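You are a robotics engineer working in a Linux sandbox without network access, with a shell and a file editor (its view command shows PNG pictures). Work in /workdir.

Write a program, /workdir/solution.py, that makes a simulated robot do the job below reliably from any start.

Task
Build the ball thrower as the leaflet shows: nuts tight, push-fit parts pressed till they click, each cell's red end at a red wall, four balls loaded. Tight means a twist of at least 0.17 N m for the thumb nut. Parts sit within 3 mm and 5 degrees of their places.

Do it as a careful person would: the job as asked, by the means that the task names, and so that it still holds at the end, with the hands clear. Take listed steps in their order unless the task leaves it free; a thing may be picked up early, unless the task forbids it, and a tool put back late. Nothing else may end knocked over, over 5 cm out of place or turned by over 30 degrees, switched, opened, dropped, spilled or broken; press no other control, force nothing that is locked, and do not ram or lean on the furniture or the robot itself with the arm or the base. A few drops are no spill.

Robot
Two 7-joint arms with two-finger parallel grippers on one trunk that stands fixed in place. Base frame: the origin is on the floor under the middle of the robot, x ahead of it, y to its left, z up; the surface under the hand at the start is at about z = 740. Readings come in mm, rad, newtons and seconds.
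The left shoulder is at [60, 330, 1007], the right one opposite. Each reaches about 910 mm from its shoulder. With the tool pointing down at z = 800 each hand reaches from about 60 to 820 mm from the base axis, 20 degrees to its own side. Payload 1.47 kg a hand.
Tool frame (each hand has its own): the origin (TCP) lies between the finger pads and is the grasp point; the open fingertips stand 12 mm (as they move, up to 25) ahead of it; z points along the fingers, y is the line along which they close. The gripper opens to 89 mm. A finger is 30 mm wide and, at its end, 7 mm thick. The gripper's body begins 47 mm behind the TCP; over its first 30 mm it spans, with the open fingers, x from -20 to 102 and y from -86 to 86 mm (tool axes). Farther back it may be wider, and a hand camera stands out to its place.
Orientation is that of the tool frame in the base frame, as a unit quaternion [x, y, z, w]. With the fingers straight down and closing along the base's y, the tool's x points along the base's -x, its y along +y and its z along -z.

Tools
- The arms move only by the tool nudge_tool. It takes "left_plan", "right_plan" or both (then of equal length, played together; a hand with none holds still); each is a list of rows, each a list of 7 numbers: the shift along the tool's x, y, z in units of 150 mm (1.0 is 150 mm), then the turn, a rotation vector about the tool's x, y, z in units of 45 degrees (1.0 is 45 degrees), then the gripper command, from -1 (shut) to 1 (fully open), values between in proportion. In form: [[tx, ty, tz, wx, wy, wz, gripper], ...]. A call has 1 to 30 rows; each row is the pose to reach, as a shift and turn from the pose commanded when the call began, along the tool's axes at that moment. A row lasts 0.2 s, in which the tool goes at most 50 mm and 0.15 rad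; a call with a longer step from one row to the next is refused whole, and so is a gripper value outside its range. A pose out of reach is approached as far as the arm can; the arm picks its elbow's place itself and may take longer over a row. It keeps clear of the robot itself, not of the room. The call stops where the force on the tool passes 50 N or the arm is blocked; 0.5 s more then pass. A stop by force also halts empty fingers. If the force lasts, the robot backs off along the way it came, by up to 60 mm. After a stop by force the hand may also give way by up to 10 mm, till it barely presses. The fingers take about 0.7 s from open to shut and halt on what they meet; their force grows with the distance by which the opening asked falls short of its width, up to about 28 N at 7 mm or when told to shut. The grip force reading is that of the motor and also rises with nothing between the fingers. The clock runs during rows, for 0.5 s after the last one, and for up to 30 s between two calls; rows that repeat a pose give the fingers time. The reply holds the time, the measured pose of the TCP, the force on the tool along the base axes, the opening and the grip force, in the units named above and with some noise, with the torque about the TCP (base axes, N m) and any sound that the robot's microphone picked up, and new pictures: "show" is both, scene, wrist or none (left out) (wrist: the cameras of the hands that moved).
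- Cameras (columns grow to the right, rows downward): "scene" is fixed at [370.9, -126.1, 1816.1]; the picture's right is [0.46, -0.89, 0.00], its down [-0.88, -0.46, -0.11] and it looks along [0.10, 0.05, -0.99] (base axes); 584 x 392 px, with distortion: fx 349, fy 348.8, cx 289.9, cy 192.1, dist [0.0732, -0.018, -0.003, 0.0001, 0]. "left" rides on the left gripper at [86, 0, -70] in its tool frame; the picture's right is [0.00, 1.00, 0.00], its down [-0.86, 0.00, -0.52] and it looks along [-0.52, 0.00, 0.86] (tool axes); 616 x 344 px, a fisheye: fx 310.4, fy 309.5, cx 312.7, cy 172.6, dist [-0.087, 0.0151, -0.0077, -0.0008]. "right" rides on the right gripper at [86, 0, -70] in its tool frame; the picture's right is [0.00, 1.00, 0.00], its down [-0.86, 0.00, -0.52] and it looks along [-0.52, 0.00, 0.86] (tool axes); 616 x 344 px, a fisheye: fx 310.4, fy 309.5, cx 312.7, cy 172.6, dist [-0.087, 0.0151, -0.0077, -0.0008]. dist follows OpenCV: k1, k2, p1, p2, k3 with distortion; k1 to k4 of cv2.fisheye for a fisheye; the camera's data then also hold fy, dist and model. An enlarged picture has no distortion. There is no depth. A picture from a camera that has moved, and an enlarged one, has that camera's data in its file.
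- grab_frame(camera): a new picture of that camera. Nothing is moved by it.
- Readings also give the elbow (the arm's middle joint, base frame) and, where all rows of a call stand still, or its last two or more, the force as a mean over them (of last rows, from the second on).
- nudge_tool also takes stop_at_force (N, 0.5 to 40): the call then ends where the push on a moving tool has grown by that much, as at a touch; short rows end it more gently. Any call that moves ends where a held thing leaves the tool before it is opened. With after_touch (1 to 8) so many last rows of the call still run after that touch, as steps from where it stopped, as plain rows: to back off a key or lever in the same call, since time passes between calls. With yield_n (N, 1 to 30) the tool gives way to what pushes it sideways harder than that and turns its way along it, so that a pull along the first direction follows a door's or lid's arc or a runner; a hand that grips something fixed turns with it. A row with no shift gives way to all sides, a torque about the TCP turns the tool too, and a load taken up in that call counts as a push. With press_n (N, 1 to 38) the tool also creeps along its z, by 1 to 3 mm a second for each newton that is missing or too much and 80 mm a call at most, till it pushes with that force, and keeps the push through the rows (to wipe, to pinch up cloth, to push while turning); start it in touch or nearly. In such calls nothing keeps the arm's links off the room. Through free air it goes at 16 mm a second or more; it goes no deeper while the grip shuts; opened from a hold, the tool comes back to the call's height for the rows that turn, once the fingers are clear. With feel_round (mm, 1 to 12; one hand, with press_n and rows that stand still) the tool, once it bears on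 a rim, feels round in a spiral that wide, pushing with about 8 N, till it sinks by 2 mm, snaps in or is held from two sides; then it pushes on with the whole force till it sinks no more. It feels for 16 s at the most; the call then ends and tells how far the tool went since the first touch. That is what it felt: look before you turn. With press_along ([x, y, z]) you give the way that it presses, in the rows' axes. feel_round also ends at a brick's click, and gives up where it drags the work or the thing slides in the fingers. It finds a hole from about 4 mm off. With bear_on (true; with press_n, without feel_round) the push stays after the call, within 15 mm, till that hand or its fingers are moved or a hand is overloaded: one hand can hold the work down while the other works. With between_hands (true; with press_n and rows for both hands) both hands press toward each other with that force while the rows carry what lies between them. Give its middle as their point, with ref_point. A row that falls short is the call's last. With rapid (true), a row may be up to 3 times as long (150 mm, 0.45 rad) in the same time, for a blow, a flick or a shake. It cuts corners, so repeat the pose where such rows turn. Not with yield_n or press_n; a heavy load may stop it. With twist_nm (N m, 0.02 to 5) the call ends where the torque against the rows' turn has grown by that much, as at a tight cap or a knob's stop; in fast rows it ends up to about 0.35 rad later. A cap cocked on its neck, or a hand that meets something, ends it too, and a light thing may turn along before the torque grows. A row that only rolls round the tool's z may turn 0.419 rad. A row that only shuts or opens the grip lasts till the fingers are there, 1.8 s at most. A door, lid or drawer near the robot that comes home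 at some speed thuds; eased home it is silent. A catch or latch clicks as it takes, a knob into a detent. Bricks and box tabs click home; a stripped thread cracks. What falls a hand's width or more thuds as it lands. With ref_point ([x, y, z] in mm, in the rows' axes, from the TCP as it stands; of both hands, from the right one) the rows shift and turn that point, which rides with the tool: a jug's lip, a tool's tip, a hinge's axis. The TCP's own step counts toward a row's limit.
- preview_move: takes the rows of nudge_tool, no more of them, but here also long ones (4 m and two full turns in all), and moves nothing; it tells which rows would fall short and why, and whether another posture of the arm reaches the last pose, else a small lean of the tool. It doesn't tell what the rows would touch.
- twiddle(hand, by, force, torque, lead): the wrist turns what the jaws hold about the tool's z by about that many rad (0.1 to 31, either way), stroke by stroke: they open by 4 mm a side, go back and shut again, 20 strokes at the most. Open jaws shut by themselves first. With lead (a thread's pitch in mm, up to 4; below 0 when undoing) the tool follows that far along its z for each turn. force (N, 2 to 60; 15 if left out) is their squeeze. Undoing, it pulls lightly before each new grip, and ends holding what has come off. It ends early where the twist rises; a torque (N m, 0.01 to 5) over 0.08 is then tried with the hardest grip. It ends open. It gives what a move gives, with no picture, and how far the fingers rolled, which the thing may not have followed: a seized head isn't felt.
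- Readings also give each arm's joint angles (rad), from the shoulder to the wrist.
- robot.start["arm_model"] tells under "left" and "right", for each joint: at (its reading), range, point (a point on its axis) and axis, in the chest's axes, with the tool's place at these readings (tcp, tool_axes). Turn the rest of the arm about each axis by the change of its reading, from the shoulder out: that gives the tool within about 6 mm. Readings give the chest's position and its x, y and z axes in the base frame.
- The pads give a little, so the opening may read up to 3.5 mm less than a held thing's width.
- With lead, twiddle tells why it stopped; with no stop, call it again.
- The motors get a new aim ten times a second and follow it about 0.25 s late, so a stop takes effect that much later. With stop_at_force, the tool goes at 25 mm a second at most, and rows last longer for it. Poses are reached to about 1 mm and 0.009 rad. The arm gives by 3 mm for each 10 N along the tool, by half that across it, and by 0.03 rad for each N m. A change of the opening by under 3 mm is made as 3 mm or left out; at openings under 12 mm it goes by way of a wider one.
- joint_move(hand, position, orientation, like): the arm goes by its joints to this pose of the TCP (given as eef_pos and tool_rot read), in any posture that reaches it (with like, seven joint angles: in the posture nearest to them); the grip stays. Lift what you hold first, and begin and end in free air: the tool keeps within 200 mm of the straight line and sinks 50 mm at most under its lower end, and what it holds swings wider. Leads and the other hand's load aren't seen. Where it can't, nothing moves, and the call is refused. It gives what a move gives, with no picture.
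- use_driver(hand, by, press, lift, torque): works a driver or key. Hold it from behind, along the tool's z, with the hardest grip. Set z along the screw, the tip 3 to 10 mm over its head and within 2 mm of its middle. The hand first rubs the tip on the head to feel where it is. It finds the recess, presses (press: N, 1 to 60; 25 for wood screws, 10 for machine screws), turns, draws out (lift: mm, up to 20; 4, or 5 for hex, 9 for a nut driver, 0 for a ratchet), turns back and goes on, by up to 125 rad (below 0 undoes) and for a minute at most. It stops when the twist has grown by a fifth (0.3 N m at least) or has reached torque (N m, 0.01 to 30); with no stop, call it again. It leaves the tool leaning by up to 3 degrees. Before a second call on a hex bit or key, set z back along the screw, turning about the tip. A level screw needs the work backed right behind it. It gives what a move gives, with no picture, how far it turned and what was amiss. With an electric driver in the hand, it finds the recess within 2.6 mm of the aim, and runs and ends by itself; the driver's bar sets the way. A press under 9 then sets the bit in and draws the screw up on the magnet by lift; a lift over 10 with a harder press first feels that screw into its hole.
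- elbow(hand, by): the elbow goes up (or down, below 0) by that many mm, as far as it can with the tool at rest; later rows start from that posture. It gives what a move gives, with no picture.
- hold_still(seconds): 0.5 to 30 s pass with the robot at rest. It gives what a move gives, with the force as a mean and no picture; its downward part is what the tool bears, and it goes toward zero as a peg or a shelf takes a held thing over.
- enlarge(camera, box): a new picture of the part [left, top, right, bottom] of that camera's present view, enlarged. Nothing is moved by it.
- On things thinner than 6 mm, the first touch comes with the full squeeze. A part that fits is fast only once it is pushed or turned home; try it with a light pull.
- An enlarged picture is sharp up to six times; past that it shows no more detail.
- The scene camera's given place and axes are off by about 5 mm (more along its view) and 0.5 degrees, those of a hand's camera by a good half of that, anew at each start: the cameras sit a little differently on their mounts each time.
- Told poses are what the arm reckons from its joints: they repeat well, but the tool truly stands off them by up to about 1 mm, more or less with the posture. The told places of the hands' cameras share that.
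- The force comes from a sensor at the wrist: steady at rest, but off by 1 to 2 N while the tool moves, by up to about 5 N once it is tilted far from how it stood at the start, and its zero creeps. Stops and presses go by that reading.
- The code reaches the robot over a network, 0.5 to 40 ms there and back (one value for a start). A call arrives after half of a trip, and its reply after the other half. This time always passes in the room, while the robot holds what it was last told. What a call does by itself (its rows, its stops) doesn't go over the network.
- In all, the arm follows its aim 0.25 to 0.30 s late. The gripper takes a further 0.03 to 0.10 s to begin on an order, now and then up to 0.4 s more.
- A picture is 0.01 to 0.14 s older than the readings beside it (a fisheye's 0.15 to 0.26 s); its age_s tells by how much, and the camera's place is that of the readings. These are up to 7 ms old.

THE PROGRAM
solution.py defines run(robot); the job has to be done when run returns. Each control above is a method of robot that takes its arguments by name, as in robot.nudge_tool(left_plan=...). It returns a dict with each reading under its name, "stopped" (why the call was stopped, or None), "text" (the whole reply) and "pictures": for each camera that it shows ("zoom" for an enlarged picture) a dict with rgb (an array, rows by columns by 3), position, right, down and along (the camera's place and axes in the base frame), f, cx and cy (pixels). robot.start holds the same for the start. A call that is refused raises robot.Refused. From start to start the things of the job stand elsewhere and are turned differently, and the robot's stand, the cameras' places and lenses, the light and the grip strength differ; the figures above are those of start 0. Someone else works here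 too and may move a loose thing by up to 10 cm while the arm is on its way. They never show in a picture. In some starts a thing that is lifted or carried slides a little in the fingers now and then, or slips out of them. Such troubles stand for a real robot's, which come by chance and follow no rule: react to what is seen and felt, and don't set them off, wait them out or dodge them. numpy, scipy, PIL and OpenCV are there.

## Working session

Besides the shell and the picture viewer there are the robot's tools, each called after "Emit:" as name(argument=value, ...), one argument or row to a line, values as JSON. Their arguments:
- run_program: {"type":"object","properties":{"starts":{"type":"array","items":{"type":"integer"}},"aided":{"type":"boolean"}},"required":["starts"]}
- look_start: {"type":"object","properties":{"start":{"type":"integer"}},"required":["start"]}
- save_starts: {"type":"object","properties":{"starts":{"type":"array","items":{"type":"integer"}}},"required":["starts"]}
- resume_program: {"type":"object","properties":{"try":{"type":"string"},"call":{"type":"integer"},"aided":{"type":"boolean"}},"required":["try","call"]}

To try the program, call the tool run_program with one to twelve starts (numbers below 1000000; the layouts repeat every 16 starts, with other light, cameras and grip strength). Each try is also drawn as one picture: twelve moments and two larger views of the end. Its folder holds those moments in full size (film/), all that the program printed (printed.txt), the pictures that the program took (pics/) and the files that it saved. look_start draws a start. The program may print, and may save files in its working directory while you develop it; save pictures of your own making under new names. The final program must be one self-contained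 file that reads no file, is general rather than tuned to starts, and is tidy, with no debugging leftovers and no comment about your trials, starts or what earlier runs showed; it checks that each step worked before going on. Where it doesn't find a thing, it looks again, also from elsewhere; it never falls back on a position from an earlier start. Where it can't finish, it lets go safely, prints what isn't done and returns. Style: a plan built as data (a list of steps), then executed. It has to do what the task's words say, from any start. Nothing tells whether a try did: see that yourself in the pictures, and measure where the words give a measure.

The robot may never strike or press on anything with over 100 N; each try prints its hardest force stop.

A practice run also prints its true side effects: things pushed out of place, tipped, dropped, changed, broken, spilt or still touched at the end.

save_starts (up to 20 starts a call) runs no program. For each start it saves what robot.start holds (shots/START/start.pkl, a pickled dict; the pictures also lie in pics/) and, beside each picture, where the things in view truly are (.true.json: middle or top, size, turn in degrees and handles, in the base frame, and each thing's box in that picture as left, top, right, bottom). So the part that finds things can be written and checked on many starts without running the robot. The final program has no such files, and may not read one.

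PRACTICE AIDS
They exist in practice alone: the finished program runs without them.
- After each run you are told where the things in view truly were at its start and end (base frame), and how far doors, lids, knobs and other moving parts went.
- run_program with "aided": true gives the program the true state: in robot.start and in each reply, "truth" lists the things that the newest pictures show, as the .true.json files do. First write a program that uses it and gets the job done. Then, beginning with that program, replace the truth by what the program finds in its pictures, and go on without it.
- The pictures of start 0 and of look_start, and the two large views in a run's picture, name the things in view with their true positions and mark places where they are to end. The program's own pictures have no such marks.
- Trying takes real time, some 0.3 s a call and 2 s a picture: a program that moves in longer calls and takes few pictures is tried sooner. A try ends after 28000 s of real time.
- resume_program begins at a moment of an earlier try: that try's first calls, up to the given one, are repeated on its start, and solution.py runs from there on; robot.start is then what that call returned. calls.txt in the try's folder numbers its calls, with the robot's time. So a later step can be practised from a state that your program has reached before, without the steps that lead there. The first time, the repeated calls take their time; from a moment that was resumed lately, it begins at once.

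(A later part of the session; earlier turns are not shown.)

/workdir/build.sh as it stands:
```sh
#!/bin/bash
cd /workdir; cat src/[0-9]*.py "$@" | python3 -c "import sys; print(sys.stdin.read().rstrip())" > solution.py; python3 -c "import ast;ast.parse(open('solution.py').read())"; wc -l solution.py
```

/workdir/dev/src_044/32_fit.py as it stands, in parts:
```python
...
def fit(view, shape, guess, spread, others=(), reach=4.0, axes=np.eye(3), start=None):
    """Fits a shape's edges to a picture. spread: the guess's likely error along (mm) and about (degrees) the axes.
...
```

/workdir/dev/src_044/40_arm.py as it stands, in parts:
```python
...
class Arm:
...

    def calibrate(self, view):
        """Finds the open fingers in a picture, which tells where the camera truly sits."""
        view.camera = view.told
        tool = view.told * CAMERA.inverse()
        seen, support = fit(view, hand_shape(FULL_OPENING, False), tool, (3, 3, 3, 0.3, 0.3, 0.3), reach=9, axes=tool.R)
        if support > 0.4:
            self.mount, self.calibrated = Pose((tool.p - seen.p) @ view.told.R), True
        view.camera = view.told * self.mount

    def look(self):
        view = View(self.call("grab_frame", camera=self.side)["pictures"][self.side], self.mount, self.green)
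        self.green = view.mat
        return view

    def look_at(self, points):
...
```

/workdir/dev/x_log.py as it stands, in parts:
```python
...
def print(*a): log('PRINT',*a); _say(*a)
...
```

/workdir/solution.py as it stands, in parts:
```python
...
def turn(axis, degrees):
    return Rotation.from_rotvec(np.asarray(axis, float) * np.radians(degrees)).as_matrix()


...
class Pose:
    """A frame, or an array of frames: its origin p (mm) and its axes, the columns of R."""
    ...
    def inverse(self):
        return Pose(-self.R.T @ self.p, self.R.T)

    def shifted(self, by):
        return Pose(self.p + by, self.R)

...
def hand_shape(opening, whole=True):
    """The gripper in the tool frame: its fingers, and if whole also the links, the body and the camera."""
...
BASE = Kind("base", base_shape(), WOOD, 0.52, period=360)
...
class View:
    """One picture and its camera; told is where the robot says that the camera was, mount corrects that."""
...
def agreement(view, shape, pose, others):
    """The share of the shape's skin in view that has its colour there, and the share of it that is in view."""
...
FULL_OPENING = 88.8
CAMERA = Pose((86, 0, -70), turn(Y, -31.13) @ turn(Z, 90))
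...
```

```bash
cd /workdir; export OMP_NUM_THREADS=1; grep -n "base is not where" -B28 -A12 src/50_bench.py; grep -n "class Sighting" -A36 src/*.py | cut -d- -f3- ; cat dev/final_views.py | head -30; ls runs/047_start246/pics/*.png | head -40 | awk -F/ '{print $NF}' | tr '\n' ' '; python3 dev/final_views.py 045_start240 045_start241 045_start243 045_start244 047_start247 047_start248 047_start249 047_start250 047_start251 047_start252; cp /tmp/o.png /tmp/ends.png
```

```text
148-                                     for thing in self.those("fitted") if thing not in but and thing.kind is not BALL])
149-
150-    def set_level(self, level):
151-        for thing in self.those("loose", "fitted"):
152-            thing.pose = thing.pose.raised(level - self.level)
153-        self.level = level
154-
155-    def set_base(self, at, heading):
156-        """Puts the base, and with it all that is fitted, flat on the mat."""
157-        pose = Pose((*at[:2], self.level), turn(Z, heading))
158-        for thing in self.those("fitted"):
159-            thing.pose = pose * self.base.pose.inverse() * thing.pose
160-        self.base.pose, self.base.state = pose, "loose"
161-
162-    def over_base(self, point):
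163-        return self.base.pose is not None and (abs(self.base.pose.inverse()(point)[:2]) < BASE.shape.high[:2] + 15).all()
164-
165-    def measure_base(self, view, focus, others, *but):
166-        """Measures the base round the focus, a point in its frame; others: solids that are in the way.
167-
168-        A picture tells distances poorly, so the base is moved along the line of sight onto the mat. Returns that shift.
169-        """
170-        others, thrower = others + self.solids(self.base, *self.those("fitted"), *but), self.thrower(*but)
171-        near, far = (fit(view, thrower, self.base.pose, (doubt, doubt, 2, 0.2, 0.2, doubt / 3), others, 2 * doubt)
172-                     for doubt in (2, 7))
173-        seen, support = far if far[1] > max(near[1] + 0.02, 0.27) else near
174-        if support < 0.24 + 0.015 * np.linalg.norm((seen.p - self.base.pose.p)[:2]):
175-            self.base.state = "lost"
176:            raise Trouble("the base is not where it was")
177-        sight = seen(focus) - view.camera.p
178-        shift = sight * (self.level + focus[2] - seen(focus)[2]) / sight[2]
179-        self.set_base(seen(focus) + shift - turn(Z, seen.heading) @ focus, seen.heading)
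180-        return shift
181-
182-    def misfit(self, part, step):
183-        """How far the part is from that step's place: sideways, upward and in degrees."""
184-        seat = part.kind.nearest(self.base.pose * step.seat, part.pose)
185-        off = part.middle - seat(part.kind.shape.middle)
186-        return float(np.hypot(*off[:2])), float(off[2]), seat.gap(part.pose)[1]
187-
188-    def seated(self, step):
src/50_bench.py:26:class Sighting:
    """A part's pose as a picture shows it."""
    kind: Kind
    pose: Pose
    flat: bool
    support: float    # the share of its edges that the picture bears out
    match: float      # the share of its skin that has the right colour
    in_view: float    # the share of its skin that is neither hidden nor outside the picture

    @property
    def merit(self):
        return (self.support + 0.5 * self.match + 0.08 * self.flat) * min(1, 0.3 + self.in_view)

    @property
    def likely(self):
        edges = self.support / self.kind.usual
        return self.in_view > 0.2 and (edges > 0.62 and self.match > 0.55 or edges > 0.9 and self.match > 0.35)

    @property
    def sure(self):
        return self.likely and self.support > 0.82 * self.kind.usual


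class Bench:
    """The mat and the kit, as far as they have been seen."""

    def __init__(self):
        self.base = Thing(BASE)
        self.things = [self.base] + [Thing(step.kind) for step in PLAN]
        self.level = TABLE + 5   # the height of the mat's top
        self.floor = np.stack(np.meshgrid(np.arange(150, 1000, 4.0), np.arange(-800, 800, 4.0)), -1)
        self.bare = np.zeros(self.floor.shape[:2], bool)
        self.mat = self.mat_size = None
        self.pegs = []           # the places of the pegs that the spacers come on

    @property
    def grid(self):
# for each run: the last wide picture (cropped), and the close-ups that show most teal and most white+red (cells, knob) late in the run
import sys,glob,os,numpy as np,cv2
rows=[]
for run in sys.argv[1:]:
    fs=sorted(glob.glob(f'/workdir/runs/{run}/pics/*.png'),key=lambda f:int(os.path.basename(f).split('_')[0]))
    zs=[f for f in fs if 'zoom' in f]; ims={f:cv2.imread(f) for f in zs[-90:]}
    def share(f,lo,hi):
        return (cv2.inRange(cv2.cvtColor(ims[f],cv2.COLOR_BGR2HSV),lo,hi)>0).mean()
    teal=[f for f in ims if share(f,(82,110,40),(98,255,255))>0.07 and share(f,(8,40,90),(22,160,255))>0.15]
    k=zs.index(teal[-1]) if teal else -40
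    orange=[f for f in zs[k:] if f in ims and share(f,(3,190,110),(14,255,255))>0.2]
    j=zs.index(orange[0]) if orange else -25
    pick=[zs[k],zs[j-5],zs[j-1],orange[-1] if orange else zs[-20]]
    tiles=[cv2.resize(cv2.imread(f),(330,330)) for f in pick]
    w=cv2.imread(fs[-1]); tiles.append(cv2.resize(w[20:300,168:448],(330,330),interpolation=cv2.INTER_CUBIC))
    tiles=[(255*(t/255.)**0.75).astype(np.uint8) for t in tiles]
    for t,f in zip(tiles,pick+[fs[-1]]): cv2.putText(t,run[4:]+' '+os.path.basename(f)[:-4],(4,14),0,0.45,(0,255,255),1)
    rows.append(np.hstack(tiles))
cv2.imwrite('/tmp/o.png',np.vstack(rows))
000_left.png 000_right.png 000_scene.png 002_left.png 004_right.png 010_right.png 011_zoom.png 012_zoom.png 013_zoom.png 014_zoom.png 016_zoom.png 017_zoom.png 018_zoom.png 019_zoom.png 020_zoom.png 021_zoom.png 022_zoom.png 023_zoom.png 030_left.png 031_zoom.png 032_zoom.png 033_zoom.png 034_zoom.png 035_zoom.png 036_zoom.png 043_right.png 044_zoom.png 045_zoom.png 046_zoom.png 047_zoom.png 048_zoom.png 051_right.png 053_right.png 061_left.png 062_zoom.png 070_zoom.png 080_zoom.png 089_right.png 090_zoom.png 099_zoom.png 
```

View /tmp/ends.png

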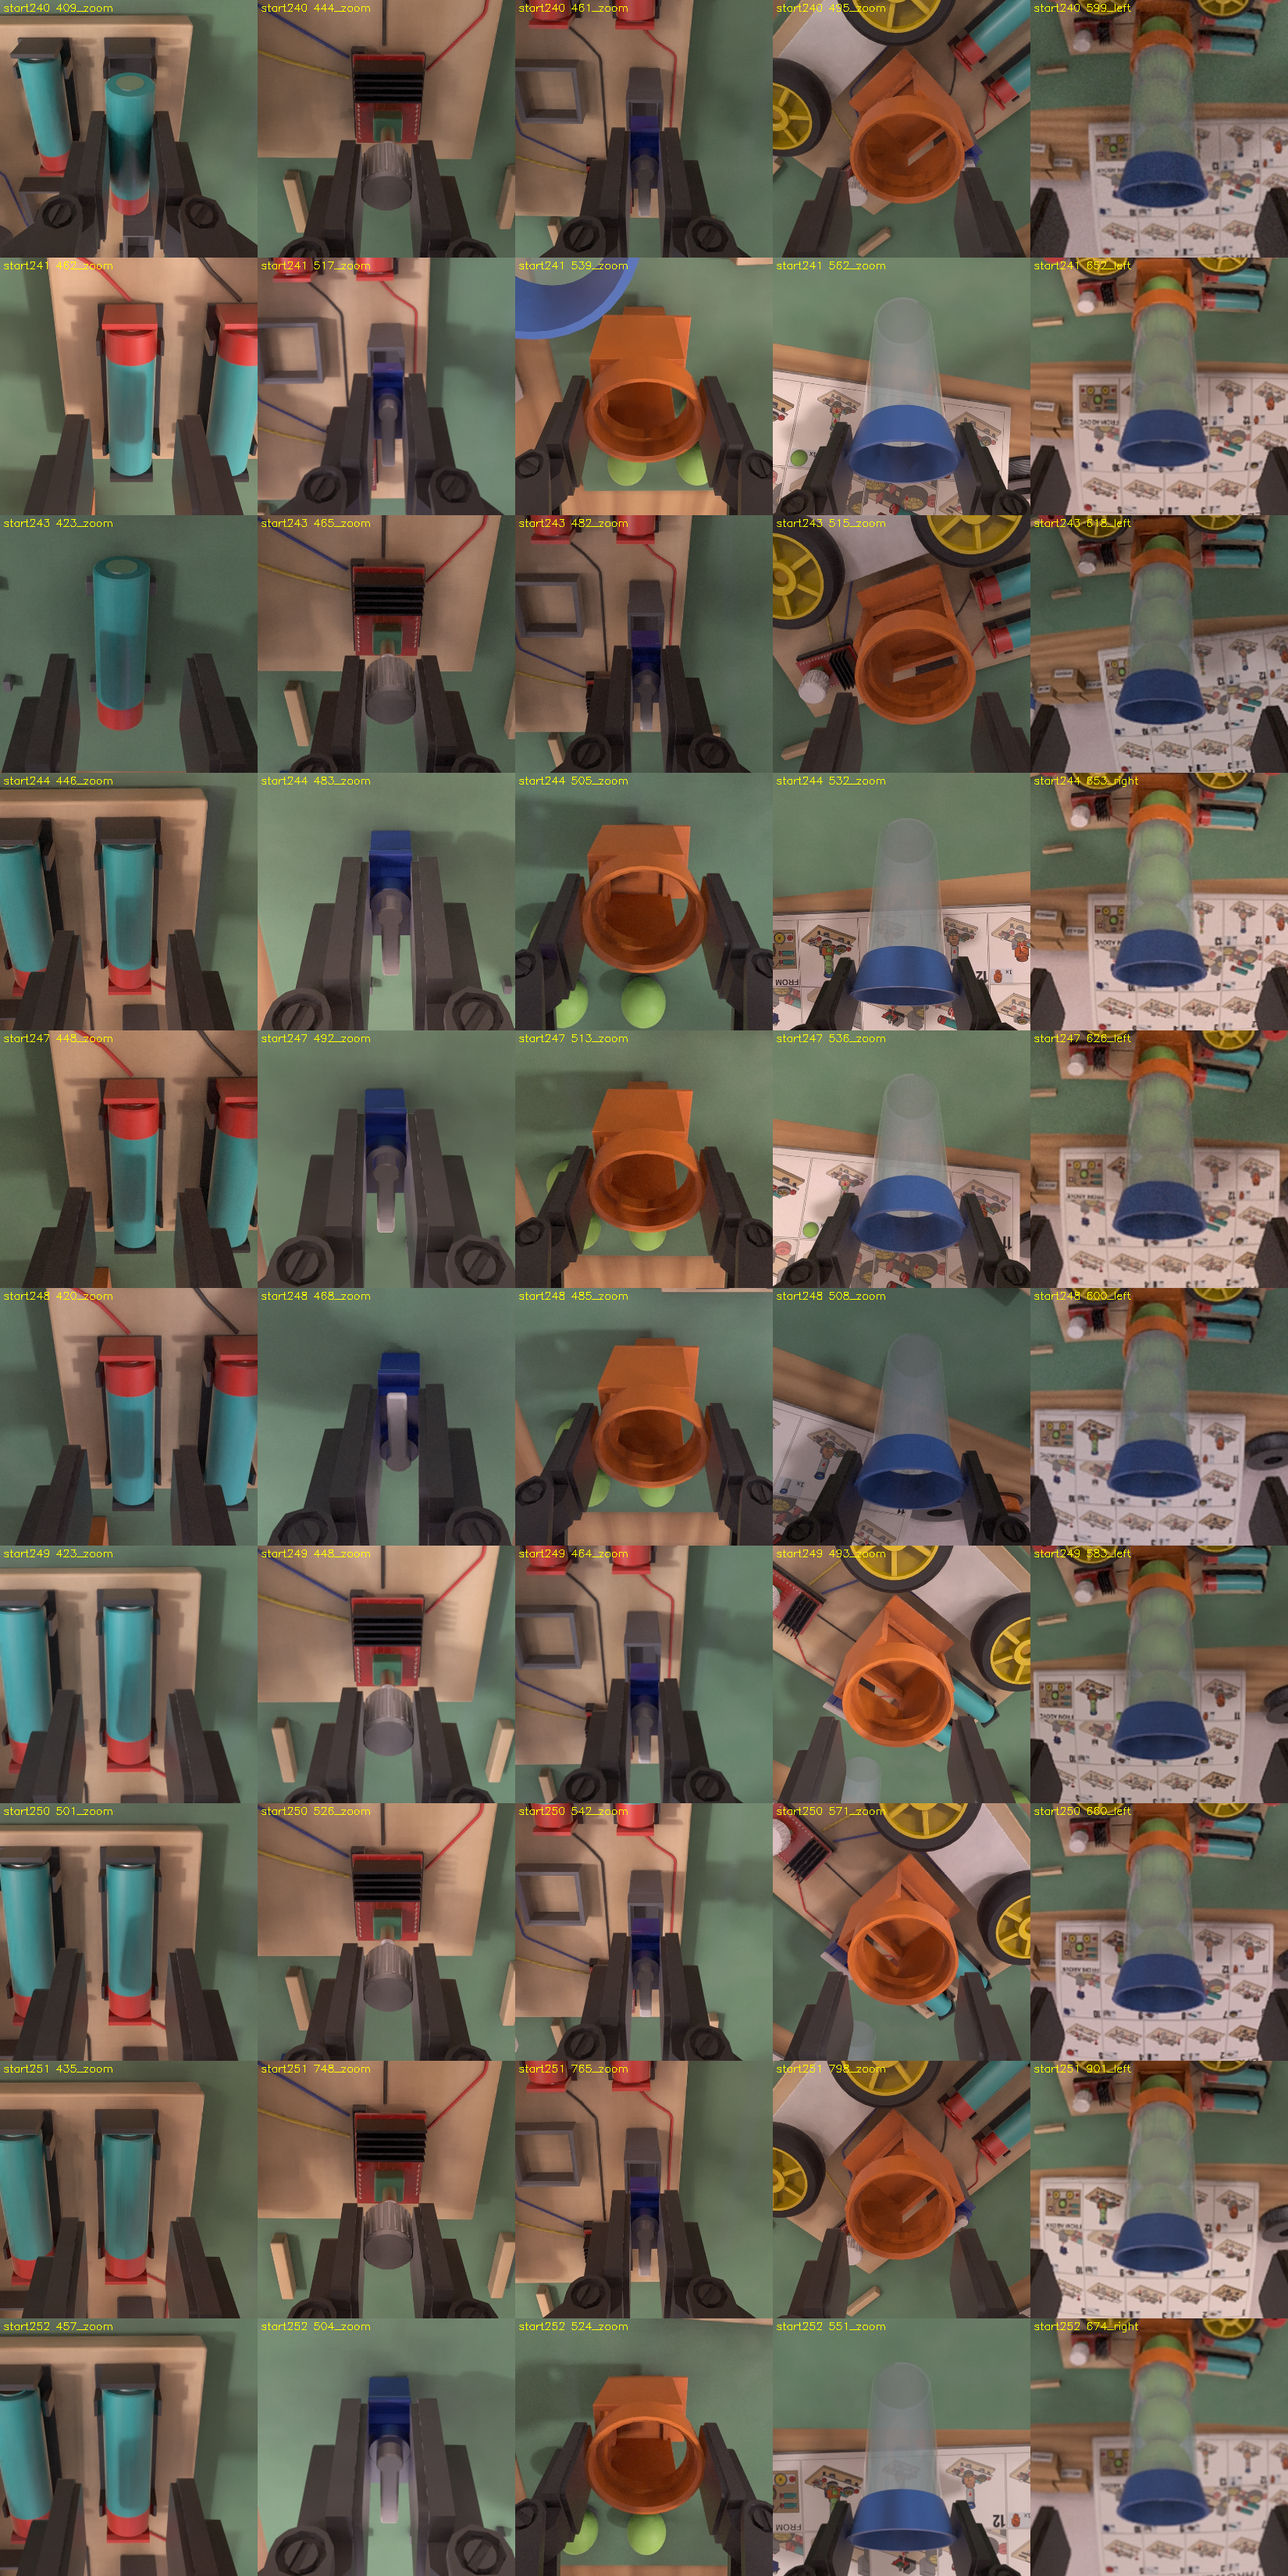

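```bash
cd /workdir; export OMP_NUM_THREADS=1; cat > /tmp/c.py <<'E'
import json,sys,glob,cv2,numpy as np
exec(open('/workdir/solution.py').read())
def load(f):
    j=json.load(open(f[:-4]+'.json')); j['rgb']=cv2.imread(f)[...,::-1].copy(); return j
d='/workdir/runs/047_start246/pics/'
for n in ('070','080','090','099'):
    v=View(load(d+n+'_zoom.png'))
    for h in (-90,90):
      for z in (748,):
        g=Pose((522,-91,z),turn(Z,h))
        out=[]
        for doubt in (2,7):
            p,s=fit(v,BASE.shape,g,(doubt,doubt,2,0.2,0.2,doubt/3),[],2*doubt)
            out.append((p.p.round(1),round(p.heading,1),round(s,2),np.round(agreement(v,BASE.shape,p,[]),2)))
        print(n,v.camera.p.round(),h,out)
E
timeout 60 python3 /tmp/c.py; sed -n 1,50p src/32_fit.py; python3 dev/sh.py 3 500 runs/047_start246/pics/{061_left,062_zoom,070_zoom,080_zoom,089_right,090_zoom}.png
```

```text
070 [412. -32. 892.] -90 [(array([524.1, -88.8, 750.2]), -89.5, 0.39, array([0.56, 0.94])), (array([524.1, -88.8, 750.2]), -89.4, 0.4, array([0.56, 0.94]))]
070 [412. -32. 892.] 90 [(array([523.9, -88.7, 750.1]), 90.5, 0.15, array([0.34, 0.91])), (array([523.9, -88.8, 750.1]), 90.5, 0.15, array([0.34, 0.91]))]
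080 [ 398. -135.  894.] -90 [(array([520.4, -89.5, 747.8]), -89.6, 0.14, array([0.65, 0.89])), (array([517. , -90.5, 745.1]), -89.5, 0.15, array([0.63, 0.89]))]
080 [ 398. -135.  894.] 90 [(array([521.8, -89.2, 748.1]), 90.4, 0.11, array([0.46, 0.87])), (array([520.5, -81.9, 747.5]), 90.5, 0.08, array([0.47, 0.9 ]))]
090 [465. -33. 985.] -90 [(array([524.1, -88.9, 750.5]), -89.5, 0.52, array([0.83, 0.95])), (array([524.1, -88.9, 750.5]), -89.5, 0.52, array([0.83, 0.95]))]
090 [465. -33. 985.] 90 [(array([523.9, -88.8, 750.4]), 90.5, 0.22, array([0.6 , 0.94])), (array([523.9, -88.8, 750.4]), 90.5, 0.21, array([0.59, 0.94]))]
099 [ 399. -135.  894.] -90 [(array([520.2, -90. , 748.5]), -89.5, 0.14, array([0.65, 0.87])), (array([519.4, -92.1, 747.6]), -88.0, 0.12, array([0.63, 0.87]))]
099 [ 399. -135.  894.] 90 [(array([521.9, -89.6, 747.3]), 90.5, 0.12, array([0.46, 0.87])), (array([522. , -87.2, 747.1]), 90.5, 0.1, array([0.45, 0.88]))]
def edge_points(view, shape, pose, others, most=700):
    """The shape's edge points that the view can see (in the shape's frame), with their tangents."""
    points, tangents, seen = shape.outline(pose.inverse()(view.camera.p))
    index = np.flatnonzero(seen & view.within(view.project(pose(points)), 6))
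    index = index[::len(index) // (2 * most) + 1]
    index = index[~hidden(pose(points[index]), view.camera.p, [(shape, pose), *others])]
    return points[index], tangents[index]


def edges_across(view, pixels, normals, scale, reach, keep):
    """The sharpest edges within reach along each normal: their offsets (mm) and how plain they are (0 to 1)."""
    offsets, sharp = view.steps(pixels, normals, reach * scale, float(np.clip(0.2 * scale, 0.7, 2.0)))
    a, b, c = sharp[:, :-2], sharp[:, 1:-1], sharp[:, 2:]
    height = np.where((b >= a) & (b > c), b, 0)
    place = offsets[1:-1] + np.clip(0.5 * (a - c) / (a - 2 * b + c - 1e-9), -0.5, 0.5) * (offsets[1] - offsets[0])
    best = np.argsort(-height, 1)[:, :keep]
    height = np.take_along_axis(height, best, 1)
    plain = 0.7 * np.clip((height - 0.012) / 0.03, 0, 1) + 0.3 * np.clip((height - 0.04) / 0.1, 0, 1)
    return np.take_along_axis(place, best, 1) / scale, plain


def best_state(slopes, places, plain, state, reach):
    """Searches for the state (in units of the spread) that lays the most model edges on picture edges."""
    chance = np.random.default_rng(0)
    grid = np.arange(-reach - 1, reach + 1.01, 0.08)
    rows, tried = np.arange(len(slopes)), state[None]
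    for blur, stride, children in ((0.9, 0.5 * reach, 1500), (0.8, 0.8, 40), (0.6, 0.6, 40), (0.45, 0.4, 40),
                                   (0.3, 0.25, 40), (0.25, 0.15, 40)):
        table = (plain[..., None] * np.exp(-0.5 * ((grid - places[..., None]) / blur) ** 2)).max(1)
        table[:, [0, -1]] = 0
        shape = np.linalg.cholesky(np.linalg.inv(np.eye(6) + 2 * slopes.T @ slopes / (len(slopes) * stride ** 2)))
        steps = chance.standard_normal((children, len(tried), 6)) @ shape.T
        tried = np.vstack([tried, (tried + steps).reshape(-1, 6)])
        index = np.clip(((tried - state) @ slopes.T - grid[0]) / 0.08 + 0.5, 0, len(grid) - 1).astype(int)
        merit = table[rows, index].mean(1) - 0.006 * (tried ** 2).sum(1)
        tried = tried[np.argsort(-merit)[:16]]
    return tried[0]


def fit(view, shape, guess, spread, others=(), reach=4.0, axes=np.eye(3), start=None):
    """Fits a shape's edges to a picture. spread: the guess's likely error along (mm) and about (degrees) the axes.

    Returns the pose and the share of the edges that the picture bears out.
    """
    spread = np.r_[spread[:3], np.radians(spread[3:])]
    both, about = np.kron(np.eye(2), axes), guess(shape.middle)
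    state, weights = np.zeros(6), np.zeros(1)
    if start is not None:
        state = both.T @ np.r_[start(shape.middle) - about, Rotation.from_matrix(start.R @ guess.R.T).as_rotvec()] / spread
```

View /tmp/o.png

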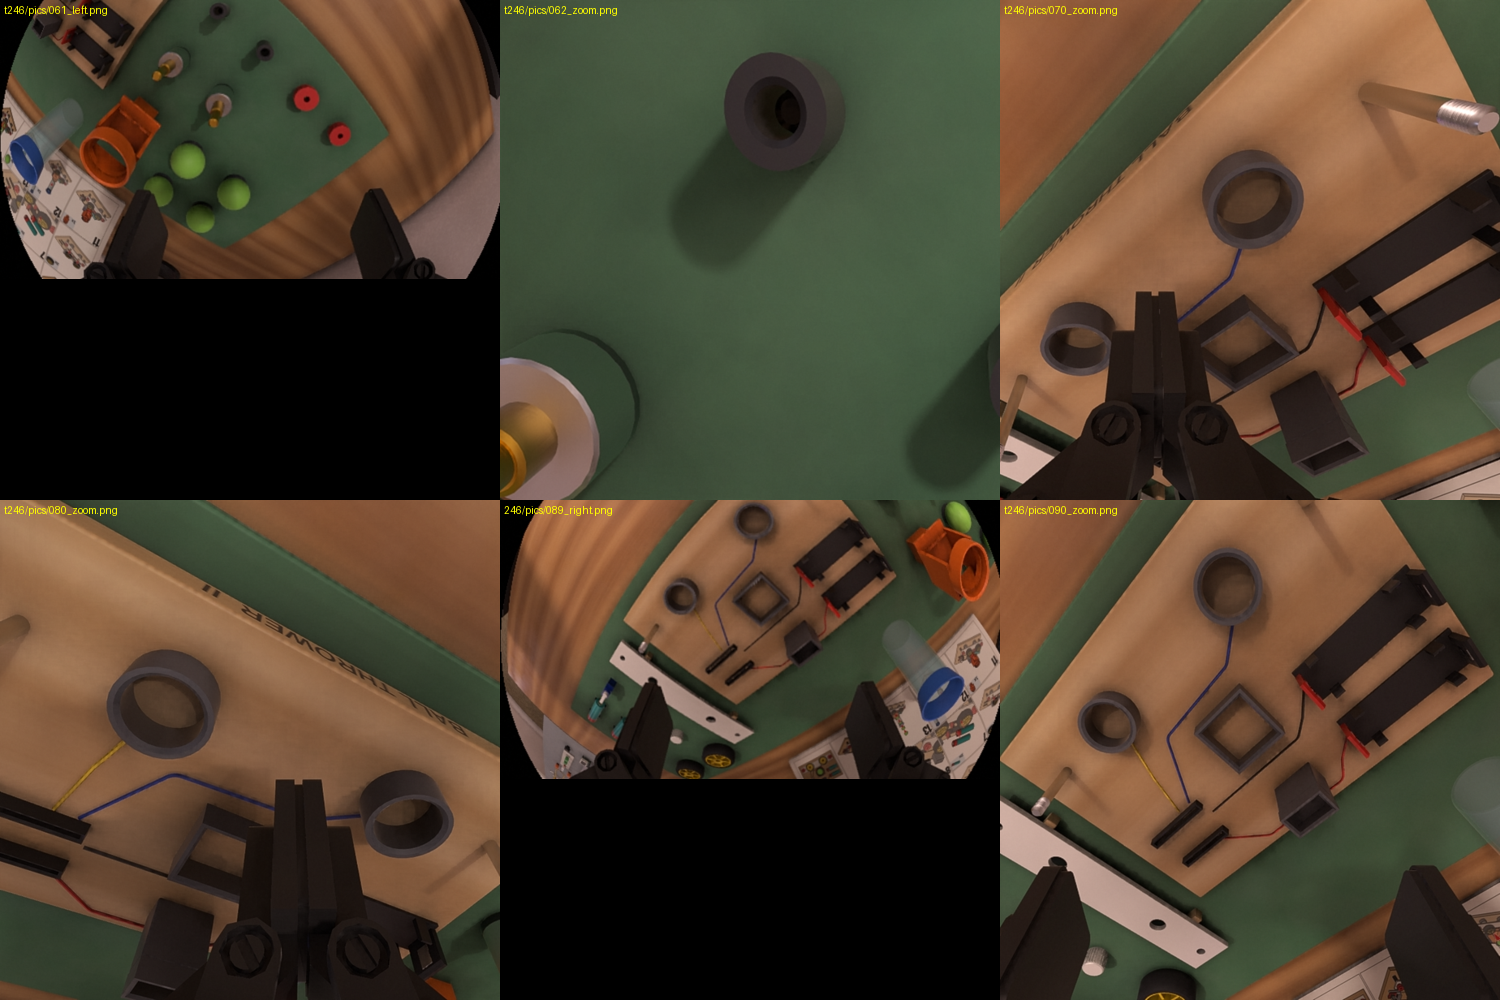

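```bash
cd /workdir; export OMP_NUM_THREADS=1; cat > /tmp/c.py <<'E'
import json,sys,glob,cv2,numpy as np
exec(open('/workdir/solution.py').read())
def load(f):
    j=json.load(open(f[:-4]+'.json')); j['rgb']=cv2.imread(f)[...,::-1].copy(); return j
d='/workdir/runs/047_start246/pics/'
for n in ('080','099'):
    v=View(load(d+n+'_zoom.png'))
    tool=v.told*CAMERA.inverse(); oth=[(hand_shape(0,False),tool)]
    g=Pose((522,-91,748),turn(Z,-90))
    for sp,re in (((2,2,2,.2,.2,.7),4),((7,7,2,.2,.2,2.3),14),((4,4,4,.6,.6,1),8),((5,5,5,1.2,1.2,1.5),10)):
        p,s=fit(v,BASE.shape,g,sp,oth,re)
        print(n,sp,p.p.round(1),np.degrees(Rotation.from_matrix(p.R@g.R.T).as_rotvec()).round(2),round(s,2))
    print({k:x for k,x in json.load(open(d+n+'_zoom.json')).items() if k not in('position','right','down','along')})
for n in ('000_left','000_right','002_left','061_left'):
    v=View(load(d+n+'.png')); tool=v.told*CAMERA.inverse()
    seen,s=fit(v,hand_shape(FULL_OPENING,False),tool,(3,3,3,.3,.3,.3),reach=9,axes=tool.R)
    print(n,((tool.p-seen.p)@v.told.R).round(2),np.degrees(Rotation.from_matrix(seen.R.T@tool.R).as_rotvec()).round(2),round(s,2))
E
timeout 60 python3 /tmp/c.py; sed -n 50,77p src/32_fit.py
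```

```text
080 (2, 2, 2, 0.2, 0.2, 0.7) [520.4 -89.6 748. ] [ 0.17 -0.04  0.55] 0.14
080 (7, 7, 2, 0.2, 0.2, 2.3) [517.3 -90.4 745.7] [-0.06 -0.31  0.46] 0.17
080 (4, 4, 4, 0.6, 0.6, 1) [517.7 -90.1 759.5] [ 0.09 -0.29  0.45] 0.38
080 (5, 5, 5, 1.2, 1.2, 1.5) [517.7 -90.2 759.5] [ 0.09 -0.36  0.41] 0.36
{'f': 482.2, 'cx': 354.2, 'cy': 277.2, 'age_s': 0.171}
099 (2, 2, 2, 0.2, 0.2, 0.7) [520.7 -90.2 746.5] [-0.03  0.35  0.6 ] 0.16
099 (7, 7, 2, 0.2, 0.2, 2.3) [516.8 -90.7 746.7] [-0.04  0.16  0.48] 0.18
099 (4, 4, 4, 0.6, 0.6, 1) [517.3 -90.7 745.3] [ 0.28 -0.04  0.56] 0.17
099 (5, 5, 5, 1.2, 1.2, 1.5) [518.2 -90.6 759.6] [ 0.17 -0.14  0.63] 0.36
{'f': 483.8, 'cx': 351.5, 'cy': 282.7, 'age_s': 0.182}
000_left [-2.92  4.32  1.42] [-0.09  0.22 -0.69] 0.34
000_right [-2.72 -0.16  3.07] [-0.09 -0.06  0.2 ] 0.67
002_left [-2.45  4.34  1.3 ] [-0.21  0.09  0.79] 0.34
061_left [-2.46  2.3   4.78] [-0.11  0.04  0.73] 0.37

    def posed(state):
        return guess.changed(both @ (state * spread), about)

    for wide in (reach, 0, 0) if reach < 2.5 else (reach, 1.5, 0, 0):
        pose = posed(state)
        points, tangents = edge_points(view, shape, pose, others, 250 if wide else 700)
        if len(points) < 12:
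            return pose, 0.0
        pixels, scale = view.project(pose(points)), view.scale(pose(points).mean(0))
        normals = unit(view.project(pose(points + 0.1 * tangents)) - pixels)[:, ::-1] * [1, -1]
        slopes = np.stack([((view.project(posed(state + nudge)(points)) - pixels) * normals).sum(1)
                           for nudge in 0.01 * np.eye(6)], 1) / (0.01 * scale)
        places, plain = edges_across(view, pixels, normals, scale, wide + 1, 6 if wide else 3)
        if wide:
            state = best_state(slopes, places, plain, state, wide)
            continue
        first, blur = state, max(0.17, 0.6 / scale)
        for _ in range(5):
            misses = places - (slopes @ (state - first))[:, None]
            merit = plain / (1 + (misses / blur) ** 2) ** 2
            weights, misses = merit.max(1), misses[np.arange(len(misses)), merit.argmax(1)]
            trust = weights / (0.25 * blur) ** 2 * min(1.0, 40 / (weights.sum() + 1e-9))
            state = state + np.linalg.solve(slopes.T @ (slopes * trust[:, None]) + np.eye(6),
                                            slopes.T @ (trust * misses) - state)
    return posed(state), float(weights.mean())
```

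```bash
cd /workdir; export OMP_NUM_THREADS=1; cat > /tmp/c.py <<'E'
import json,sys,glob,cv2,numpy as np,time
exec(open('/workdir/solution.py').read())
def load(f):
    j=json.load(open(f[:-4]+'.json')); j['rgb']=cv2.imread(f)[...,::-1].copy(); return j
def cal(v,shift):
    tool=v.told*CAMERA.inverse()
    seen,s=fit(v,hand_shape(FULL_OPENING,False),tool.shifted(v.told.R@shift),(3,3,3,.3,.3,.3),reach=9,axes=tool.R)
    return (tool.p-seen.p)@v.told.R,s
d='/workdir/runs/047_start246/pics/'
for n in ('000_left','002_left','030_left','061_left'):
    v=View(load(d+n+'.png')); t=time.time()
    res=[cal(v,np.array(s,float)) for s in ((0,0,0),(0,0,7),(0,0,-7),(0,5,0),(0,-5,0),(5,0,0),(-5,0,0))]
    print(n,[(m.round(1).tolist(),round(s,2)) for m,s in res],round(time.time()-t,1))
    m=max(res,key=lambda r:r[1])[0]
    for k in ('080','099'):
        z=View(load(d+k+'_zoom.png'),Pose(m)); oth=[(hand_shape(0,False),z.told*CAMERA.inverse())]
        print('   ',[(p.p.round(1).tolist(),round(s,2)) for p,s in (fit(z,BASE.shape,Pose((524,-89,748),turn(Z,-89.5)),(q,q,2,.2,.2,q/3),oth,2*q) for q in (2,7))])
for r in sorted(glob.glob('/workdir/runs/04[57]_*')):
    print(r[-3:],[(m.round(1).tolist(),round(s,2)) for m,s in (cal(View(load(r+f'/pics/000_{side}.png')),np.zeros(3)) for side in('left','right'))])
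E
timeout 100 python3 /tmp/c.py
```

```text
000_left [([-2.9, 4.3, 1.4], 0.34), ([-2.8, 8.3, -5.3], 0.24), ([-2.7, -2.0, 11.9], 0.67), ([-0.1, -2.8, 6.4], 0.48), ([-2.9, 6.2, -1.8], 0.3), ([-2.7, 4.8, 0.5], 0.32), ([-0.1, -2.8, 6.4], 0.49)] 0.3
    [([523.0, -90.2, 748.2], 0.41), ([523.0, -90.2, 748.2], 0.41)]
    [([523.4, -90.6, 748.5], 0.39), ([523.1, -90.7, 748.6], 0.41)]
002_left [([-2.4, 4.3, 1.3], 0.34), ([-2.7, 7.9, -4.7], 0.25), ([-2.7, -2.0, 11.9], 0.65), ([-2.7, -2.0, 11.9], 0.65), ([-2.5, 4.3, 1.4], 0.34), ([-2.5, 4.3, 1.4], 0.34), ([-2.5, 4.3, 1.4], 0.33)] 0.3
    [([523.0, -90.2, 748.2], 0.41), ([523.4, -90.0, 747.9], 0.38)]
    [([523.0, -90.7, 748.7], 0.41), ([523.4, -90.6, 748.4], 0.38)]
030_left [([-2.4, 3.8, 2.2], 0.37), ([-2.5, 6.1, -1.7], 0.3), ([-2.6, -2.0, 11.8], 0.64), ([-2.6, -2.0, 11.8], 0.64), ([-2.6, 6.2, -1.8], 0.32), ([-2.4, 3.9, 2.0], 0.37), ([-2.5, 5.5, -0.7], 0.32)] 0.3
    [([522.8, -90.2, 748.4], 0.41), ([523.0, -90.1, 748.3], 0.41)]
    [([523.0, -90.7, 748.7], 0.41), ([523.0, -90.7, 748.8], 0.41)]
061_left [([-2.5, 2.3, 4.8], 0.37), ([-2.5, 6.4, -2.0], 0.28), ([-2.6, -2.0, 11.8], 0.61), ([-2.6, -2.0, 11.8], 0.61), ([-2.3, 4.3, 1.5], 0.35), ([-2.4, 4.3, 1.4], 0.35), ([-0.7, -3.5, 7.0], 0.37)] 0.3
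    [([522.6, -90.2, 748.6], 0.38), ([523.4, -90.0, 748.0], 0.38)]
    [([523.0, -90.7, 748.7], 0.41), ([523.4, -90.6, 748.5], 0.39)]
240 [([1.1, -1.1, -3.4], 0.65), ([-1.0, 2.4, 5.1], 0.6)]
241 [([0.1, -1.4, -3.0], 0.78), ([0.3, -1.5, 0.9], 0.56)]
242 [([-1.1, 1.9, 2.6], 0.66), ([0.1, 0.1, -1.1], 0.58)]
243 [([1.9, -2.6, -6.8], 0.76), ([-3.3, -1.6, -0.9], 0.67)]
244 [([-0.2, 2.4, -2.4], 0.62), ([2.2, -3.5, -0.1], 0.74)]
245 [([-1.0, 0.8, -0.8], 0.54), ([1.9, 0.5, 2.6], 0.62)]
246 [([-2.9, 4.3, 1.4], 0.34), ([-2.7, -0.2, 3.1], 0.67)]
247 [([2.7, 0.3, 0.5], 0.7), ([-2.7, -1.0, -2.3], 0.66)]
248 [([5.5, -0.4, 1.4], 0.64), ([2.0, 2.3, 2.5], 0.59)]
249 [([1.2, -1.7, 6.1], 0.76), ([-0.3, -1.8, -0.4], 0.61)]
250 [([1.5, 0.9, 0.5], 0.74), ([1.3, -2.7, 1.7], 0.73)]
251 [([1.7, -0.1, 4.2], 0.68), ([-3.2, 0.8, -4.3], 0.71)]
252 [([1.2, 6.0, -0.8], 0.39), ([-0.3, -0.8, -2.1], 0.59)]
```

```bash
cd /workdir; export OMP_NUM_THREADS=1; python3 - <<'E'
p='src/40_arm.py'; s=open(p).read()
old=s[s.index('    def calibrate(self, view):'):s.index('    def look(self):')]
new='''    def calibrate(self, view):
        """Finds the open fingers in a picture, if need be nearer or farther, which tells where the camera truly sits."""
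        view.camera, best = view.told, 0.4
        tool = view.told * CAMERA.inverse()
        for depth in (0, -7, 7, -13, 13):
            seen, support = fit(view, hand_shape(FULL_OPENING, False), tool.shifted(depth * view.told.R[:, 2]),
                                (3, 3, 3, 0.3, 0.3, 0.3), reach=9, axes=tool.R)
            if support > best:
                best, self.mount, self.calibrated = support, Pose((tool.p - seen.p) @ view.told.R), True
            if best > 0.5:
                break
        view.camera = view.told * self.mount

'''
open(p,'w').write(s.replace(old,new))
E
./build.sh; cp solution.py dev/solution_048.py; diff dev/solution_044.py solution.py
cat > /tmp/c.py <<'E'
import json,glob,cv2,numpy as np,types
def load(f):
    j=json.load(open(f[:-4]+'.json')); j['rgb']=cv2.imread(f)[...,::-1].copy(); return j
M=[]
for f in('044','048'):
    g={}; exec(open(f'/workdir/dev/solution_{f}.py').read(),g); M.append(g)
same=0
for r in sorted(glob.glob('/workdir/runs/04[57]_*')+glob.glob('/workdir/runs/03[678]_*')):
    for side in('left','right'):
        out=[]
        for g in M:
            a=types.SimpleNamespace(mount=g['Pose'](),calibrated=False); g['Arm'].calibrate(a,g['View'](load(r+f'/pics/000_{side}.png'))); out.append((a.mount.p,a.calibrated))
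        if np.allclose(out[0][0],out[1][0]): same+=1
        else: print(r[-3:],side,[(p.round(1),c) for p,c in out])
print('same',same)
E
timeout 60 python3 /tmp/c.py; echo 'CAP=400; LAST=1; PICS=False' > dev/x_cfg2.py; cat dev/x_run.py | head -30; ./build.sh dev/x_log.py dev/x_run.py dev/x_cfg2.py
```

```text
2330 solution.py
1183,1184c1183,1184
<         """Finds the open fingers in a picture, which tells where the camera truly sits."""
<         view.camera = view.told
---
>         """Finds the open fingers in a picture, if need be nearer or farther, which tells where the camera truly sits."""
>         view.camera, best = view.told, 0.4
1186,1188c1186,1192
<         seen, support = fit(view, hand_shape(FULL_OPENING, False), tool, (3, 3, 3, 0.3, 0.3, 0.3), reach=9, axes=tool.R)
<         if support > 0.4:
<             self.mount, self.calibrated = Pose((tool.p - seen.p) @ view.told.R), True
---
>         for depth in (0, -7, 7, -13, 13):
>             seen, support = fit(view, hand_shape(FULL_OPENING, False), tool.shifted(depth * view.told.R[:, 2]),
>                                 (3, 3, 3, 0.3, 0.3, 0.3), reach=9, axes=tool.R)
>             if support > best:
>                 best, self.mount, self.calibrated = support, Pose((tool.p - seen.p) @ view.told.R), True
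>             if best > 0.5:
>                 break
246 left [(array([0., 0., 0.]), False), (array([-2.7, -2. , 11.9]), True)]
252 left [(array([0., 0., 0.]), False), (array([ 1.4, -0.5,  9.9]), True)]
same 56
def misf(b,part,step):
    seat=part.kind.nearest(b.base.pose*step.seat,part.pose); return np.r_[b.base.pose.R.T@(part.pose.p-seat.p),rel(part.pose,seat)[3:]]
_fit=fit; FITS=[]
def fit(view,shape,guess,*a,**k):
    r=_fit(view,shape,guess,*a,**k); FITS.append((view,shape,guess,r)); del FITS[:-40]; return r
def isof(f,shape): return f[1] is shape or getattr(f[1],'shape',None) is shape
def lastfit(shape): return next(f for f in FITS[::-1] if isof(f,shape))
def _next(self,r,t,step,patient):
    part,g,direct=r
    if not g.arm: return log(f'  plan NONE from {kit(self.bench,part.pose.p)} up {part.pose.R[2]} cpu {t:.1f}')
    log(f'  plan {g.arm.side} cost {g.cost:.1f} lean {angle_between((g.source*g.hold).R[:,2],-Z):.0f},{g.lean:.0f} w {g.width} from {kit(self.bench,part.pose.p)} up {part.pose.R[2]}'+('' if direct else f' RELAY to {kit(self.bench,g.target.p)} up {g.target.R[2]}')+f' cpu {t:.1f}')
wrapm(Planner,'next_move',_next)
def _loc(self,r,t,arm,part):
    v,_,g,(p,q)=lastfit(part.kind.shape); log(f'  #{v.n} located {part.kind.name} {kit(self.bench,part.pose.p)} flat {part.flat} sup {q:.2f}')
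    if PICS: overlay(f'o{v.n:03d}_locate',v,[part.solid],[arm.fingers])
wrapm(Builder,'locate',_loc)
def _pick(self,r,t,part,g):
    if not r: log('  re-plan',rel(part.pose,g.source)); return
    log(f'  [{NOW[0]}] picked w {g.arm.width} in hand vs plan {rel(g.arm.pose*self.load.pose,g.arm.pose*g.hold.inverse())} sup {self.load.support:.2f}')
wrapm(Builder,'pick',_pick)
_cl=Builder.check_load
def _check(self,view):
    old=self.load.pose; n=len([f for f in FITS if f[0] is view]); _cl(self,view); L=self.load; fs=[f for f in FITS if f[0] is view and isof(f,L.part.kind.shape)]
    d=np.r_[L.pose(L.part.kind.shape.middle)-old(L.part.kind.shape.middle),np.degrees(Rotation.from_matrix(L.pose.R@old.R.T).as_rotvec())]
    log(f'  #{view.n} load moved {d} sup',[round(f[3][1],2) for f in fs],'w',L.grasp.arm.width)
    if PICS: overlay(f'o{view.n:03d}_load',view,[(L.shape,L.part.pose),(BASE.shape,self.bench.base.pose)],[L.grasp.arm.fingers]+self.bench.solids(self.bench.base))
Builder.check_load=_check
_mb=Bench.measure_base
def _base(self,view,*a,**k):
    old=self.base.pose; sh=np.zeros(3)
2463 solution.py
```

Emit:
resume_program(
  try="047_start246",
  call=0,
)

```text
refused: call: 1 to 415 in that try
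```

```bash
cd /workdir; ls runs | tail -2
```

```text
047_start251
047_start252
```

Emit:
run_program(
  starts=[246],
)

```text
start 246: the program ran to its end; ended at 141 s after 87 calls; force stops 0; side effects: none; picture: runs/048_start246/film.png
truly, at the start (base frame, mm): thrower base middle [522.0, -91.0, 781.0], turned -90.0 degrees; clamp plate middle [559.0, -261.0, 760.0], turned 0.0 degrees; motor middle [526.0, 79.0, 781.0], turned -90.0 degrees; spacer middle [461.0, 79.0, 764.0], turned -90.0 degrees; motor middle [526.0, 139.0, 781.0], turned -90.0 degrees; spacer middle [461.0, 134.0, 764.0], turned -90.0 degrees; practice ball middle [605.0, 229.0, 768.0], turned -90.0 degrees; practice ball middle [606.0, 159.0, 768.0], turned -90.0 degrees; practice ball middle [675.0, 230.0, 768.0], turned -90.0 degrees; practice ball middle [676.0, 160.0, 768.0], turned -90.0 degrees; thumb nut middle [466.0, 199.0, 755.0], turned -90.0 degrees; flywheel middle [679.0, -335.0, 759.0], turned -90.0 degrees; lithium cell middle [470.0, -421.0, 757.0], turned -90.0 degrees; thumb nut middle [465.0, 259.0, 755.0], turned -90.0 degrees; flywheel middle [680.0, -425.0, 759.0], turned -90.0 degrees; lithium cell middle [525.0, -421.0, 757.0], turned -90.0 degrees
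truly, at the end (base frame, mm): thrower base middle [522.0, -91.0, 781.0], turned -90.0 degrees; clamp plate middle [559.0, -261.0, 760.0], turned 0.0 degrees; motor middle [472.0, -43.0, 799.0], turned -100.0 degrees; spacer middle [461.0, 79.0, 764.0], turned -90.0 degrees; motor middle [526.0, 139.0, 781.0], turned -90.0 degrees; spacer middle [461.0, 134.0, 764.0], turned -90.0 degrees; practice ball middle [605.0, 229.0, 768.0], turned -90.0 degrees; practice ball middle [606.0, 159.0, 768.0], turned -90.0 degrees; practice ball middle [675.0, 230.0, 768.0], turned -90.0 degrees; practice ball middle [676.0, 160.0, 768.0], turned -90.0 degrees; thumb nut middle [466.0, 199.0, 755.0], turned -90.0 degrees; flywheel middle [679.0, -335.0, 759.0], turned -90.0 degrees; lithium cell middle [470.0, -421.0, 757.0], turned -90.0 degrees; thumb nut middle [465.0, 259.0, 755.0], turned -90.0 degrees; flywheel middle [680.0, -425.0, 759.0], turned -90.0 degrees; lithium cell middle [525.0, -421.0, 757.0], turned -90.0 degrees
left motor: done
The thrower is built and loaded.
```

```bash
cd /workdir; ./build.sh; cmp solution.py dev/solution_048.py && echo "final restored"; tail -25 runs/048_start246/log.txt | cut -c1-170; python3 -c "
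import solution; print(len(solution.PLAN), solution.run)"; grep -n "open(\|CAP\|x_log\|truth" solution.py | head; head -12 solution.py
```

```text
2330 solution.py
final restored
     #67 [107.7]  {'stop_at_force': 3} p [472.4 -92.5 790.2] F [0.  0.5 0.8] M [-0.03  0.03 -0.01] w 0.0 | stopped in row 14 (left hand): touch
  #66 base [-0.12  0.17 -0.  ] camera dz 0.6 sup 0.39 0.42 level 748.5
  gauged left level 748.5 mount [-2.71 -2.04 11.19]
  plan left cost 3.7 lean 0,0 w 24 from [-170.63    6.31    0.17] up [ 0.01 -0.    1.  ] cpu 1.1
  #70 [113.8] looked round left eye [-114.98  -54.26  164.53] missing [] cpu 0.0 level 748.7
  #71 located motor [-169.85    5.32    0.07] flat True sup 0.62
     #72 [117.8]  {'stop_at_force': 6} p [526.   79.5 787.5] F [0.  0.4 0.3] M [-0.05  0.   -0.01] w 38.1 | 
  [118.7] picked w 24.3 in hand vs plan [-0.52  0.38 -0.2  -0.19 -0.22 -0.01] sup 0.59
  #76 base [0.06 0.41 0.1 ] camera dz 0.8 sup 0.38 0.38 level 748.7
  #76 load moved [ 0.05 -0.29  0.18 -0.   -0.09 -0.02] sup [0.58] w 24.3
     #77 [124.8]  {'stop_at_force': 4.0} p [473.3 -43.4 821.1] F [ 0.2  0.2 -0.6] M [-0.04  0.01 -0.02] w 24.3 | 
     #78 [126.2]  {'stop_at_force': 4.0} p [472.9 -43.7 817.6] F [-0.1  0.7  0.1] M [-0.06  0.02 -0.01] w 24.3 | stopped in row 4 (left hand): touch
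      touch at [ 0.31 -0.37 11.64  0.43  0.11  0.  ]
     #79 [128.1]  {'press_n': 7, 'yield_n': 1.5} p [473.  -43.6 806. ] F [-3.   2.7  7.3] M [0.09 0.07 0.01] w 24.3 | 
      pressed to [ 0.21 -0.26  0.04  0.24 -0.06 -0.  ]
     #80 [130.1]  {'press_n': 1, 'yield_n': 1.5} p [472.2 -42.7 806. ] F [ 0.6 -0.1  0.3] M [-0.01 -0.02 -0.02] w 24.3 | 
      pressed to [-0.69 -1.06  0.04  0.43  0.11  0.  ]
  inserted True clicked False off [-0.69 -1.06  0.04  0.43  0.11  0.  ]
  #83 base [-0.19 -0.32 -0.07] camera dz 0.3 sup 0.47 0.48 level 748.7
  #83 [132.5] inspect fitted [-0.3  -0.48  0.15 -0.07 -0.4   0.  ] sup 0.70 (1.34) match 0.67 view 0.88
PRINT left motor: done
     #86 [139.3] joint_move {'hand': 'left'} p [ 480.2  309.8 1007.3] F [ 0.1  0.3 -0.1] M [-0.05  0.01 -0.01] w 32.1 | 
     #87 [141.0] joint_move {'hand': 'left'} p [ 249.8  354.9 1007.1] F [0.4 0.4 0. ] M [-0.06  0.05  0.  ] w 32.1 | 
PRINT The thrower is built and loaded.
END 141.0 real 236 cpu 31
20 <function run at 0x7fa1856ef880>
"""Builds the ball thrower as its leaflet shows."""
import functools
import itertools
from dataclasses import dataclass, field

import cv2
import numpy as np
from scipy.spatial.transform import Rotation


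# ---------------------------------------------------------------- geometry
```

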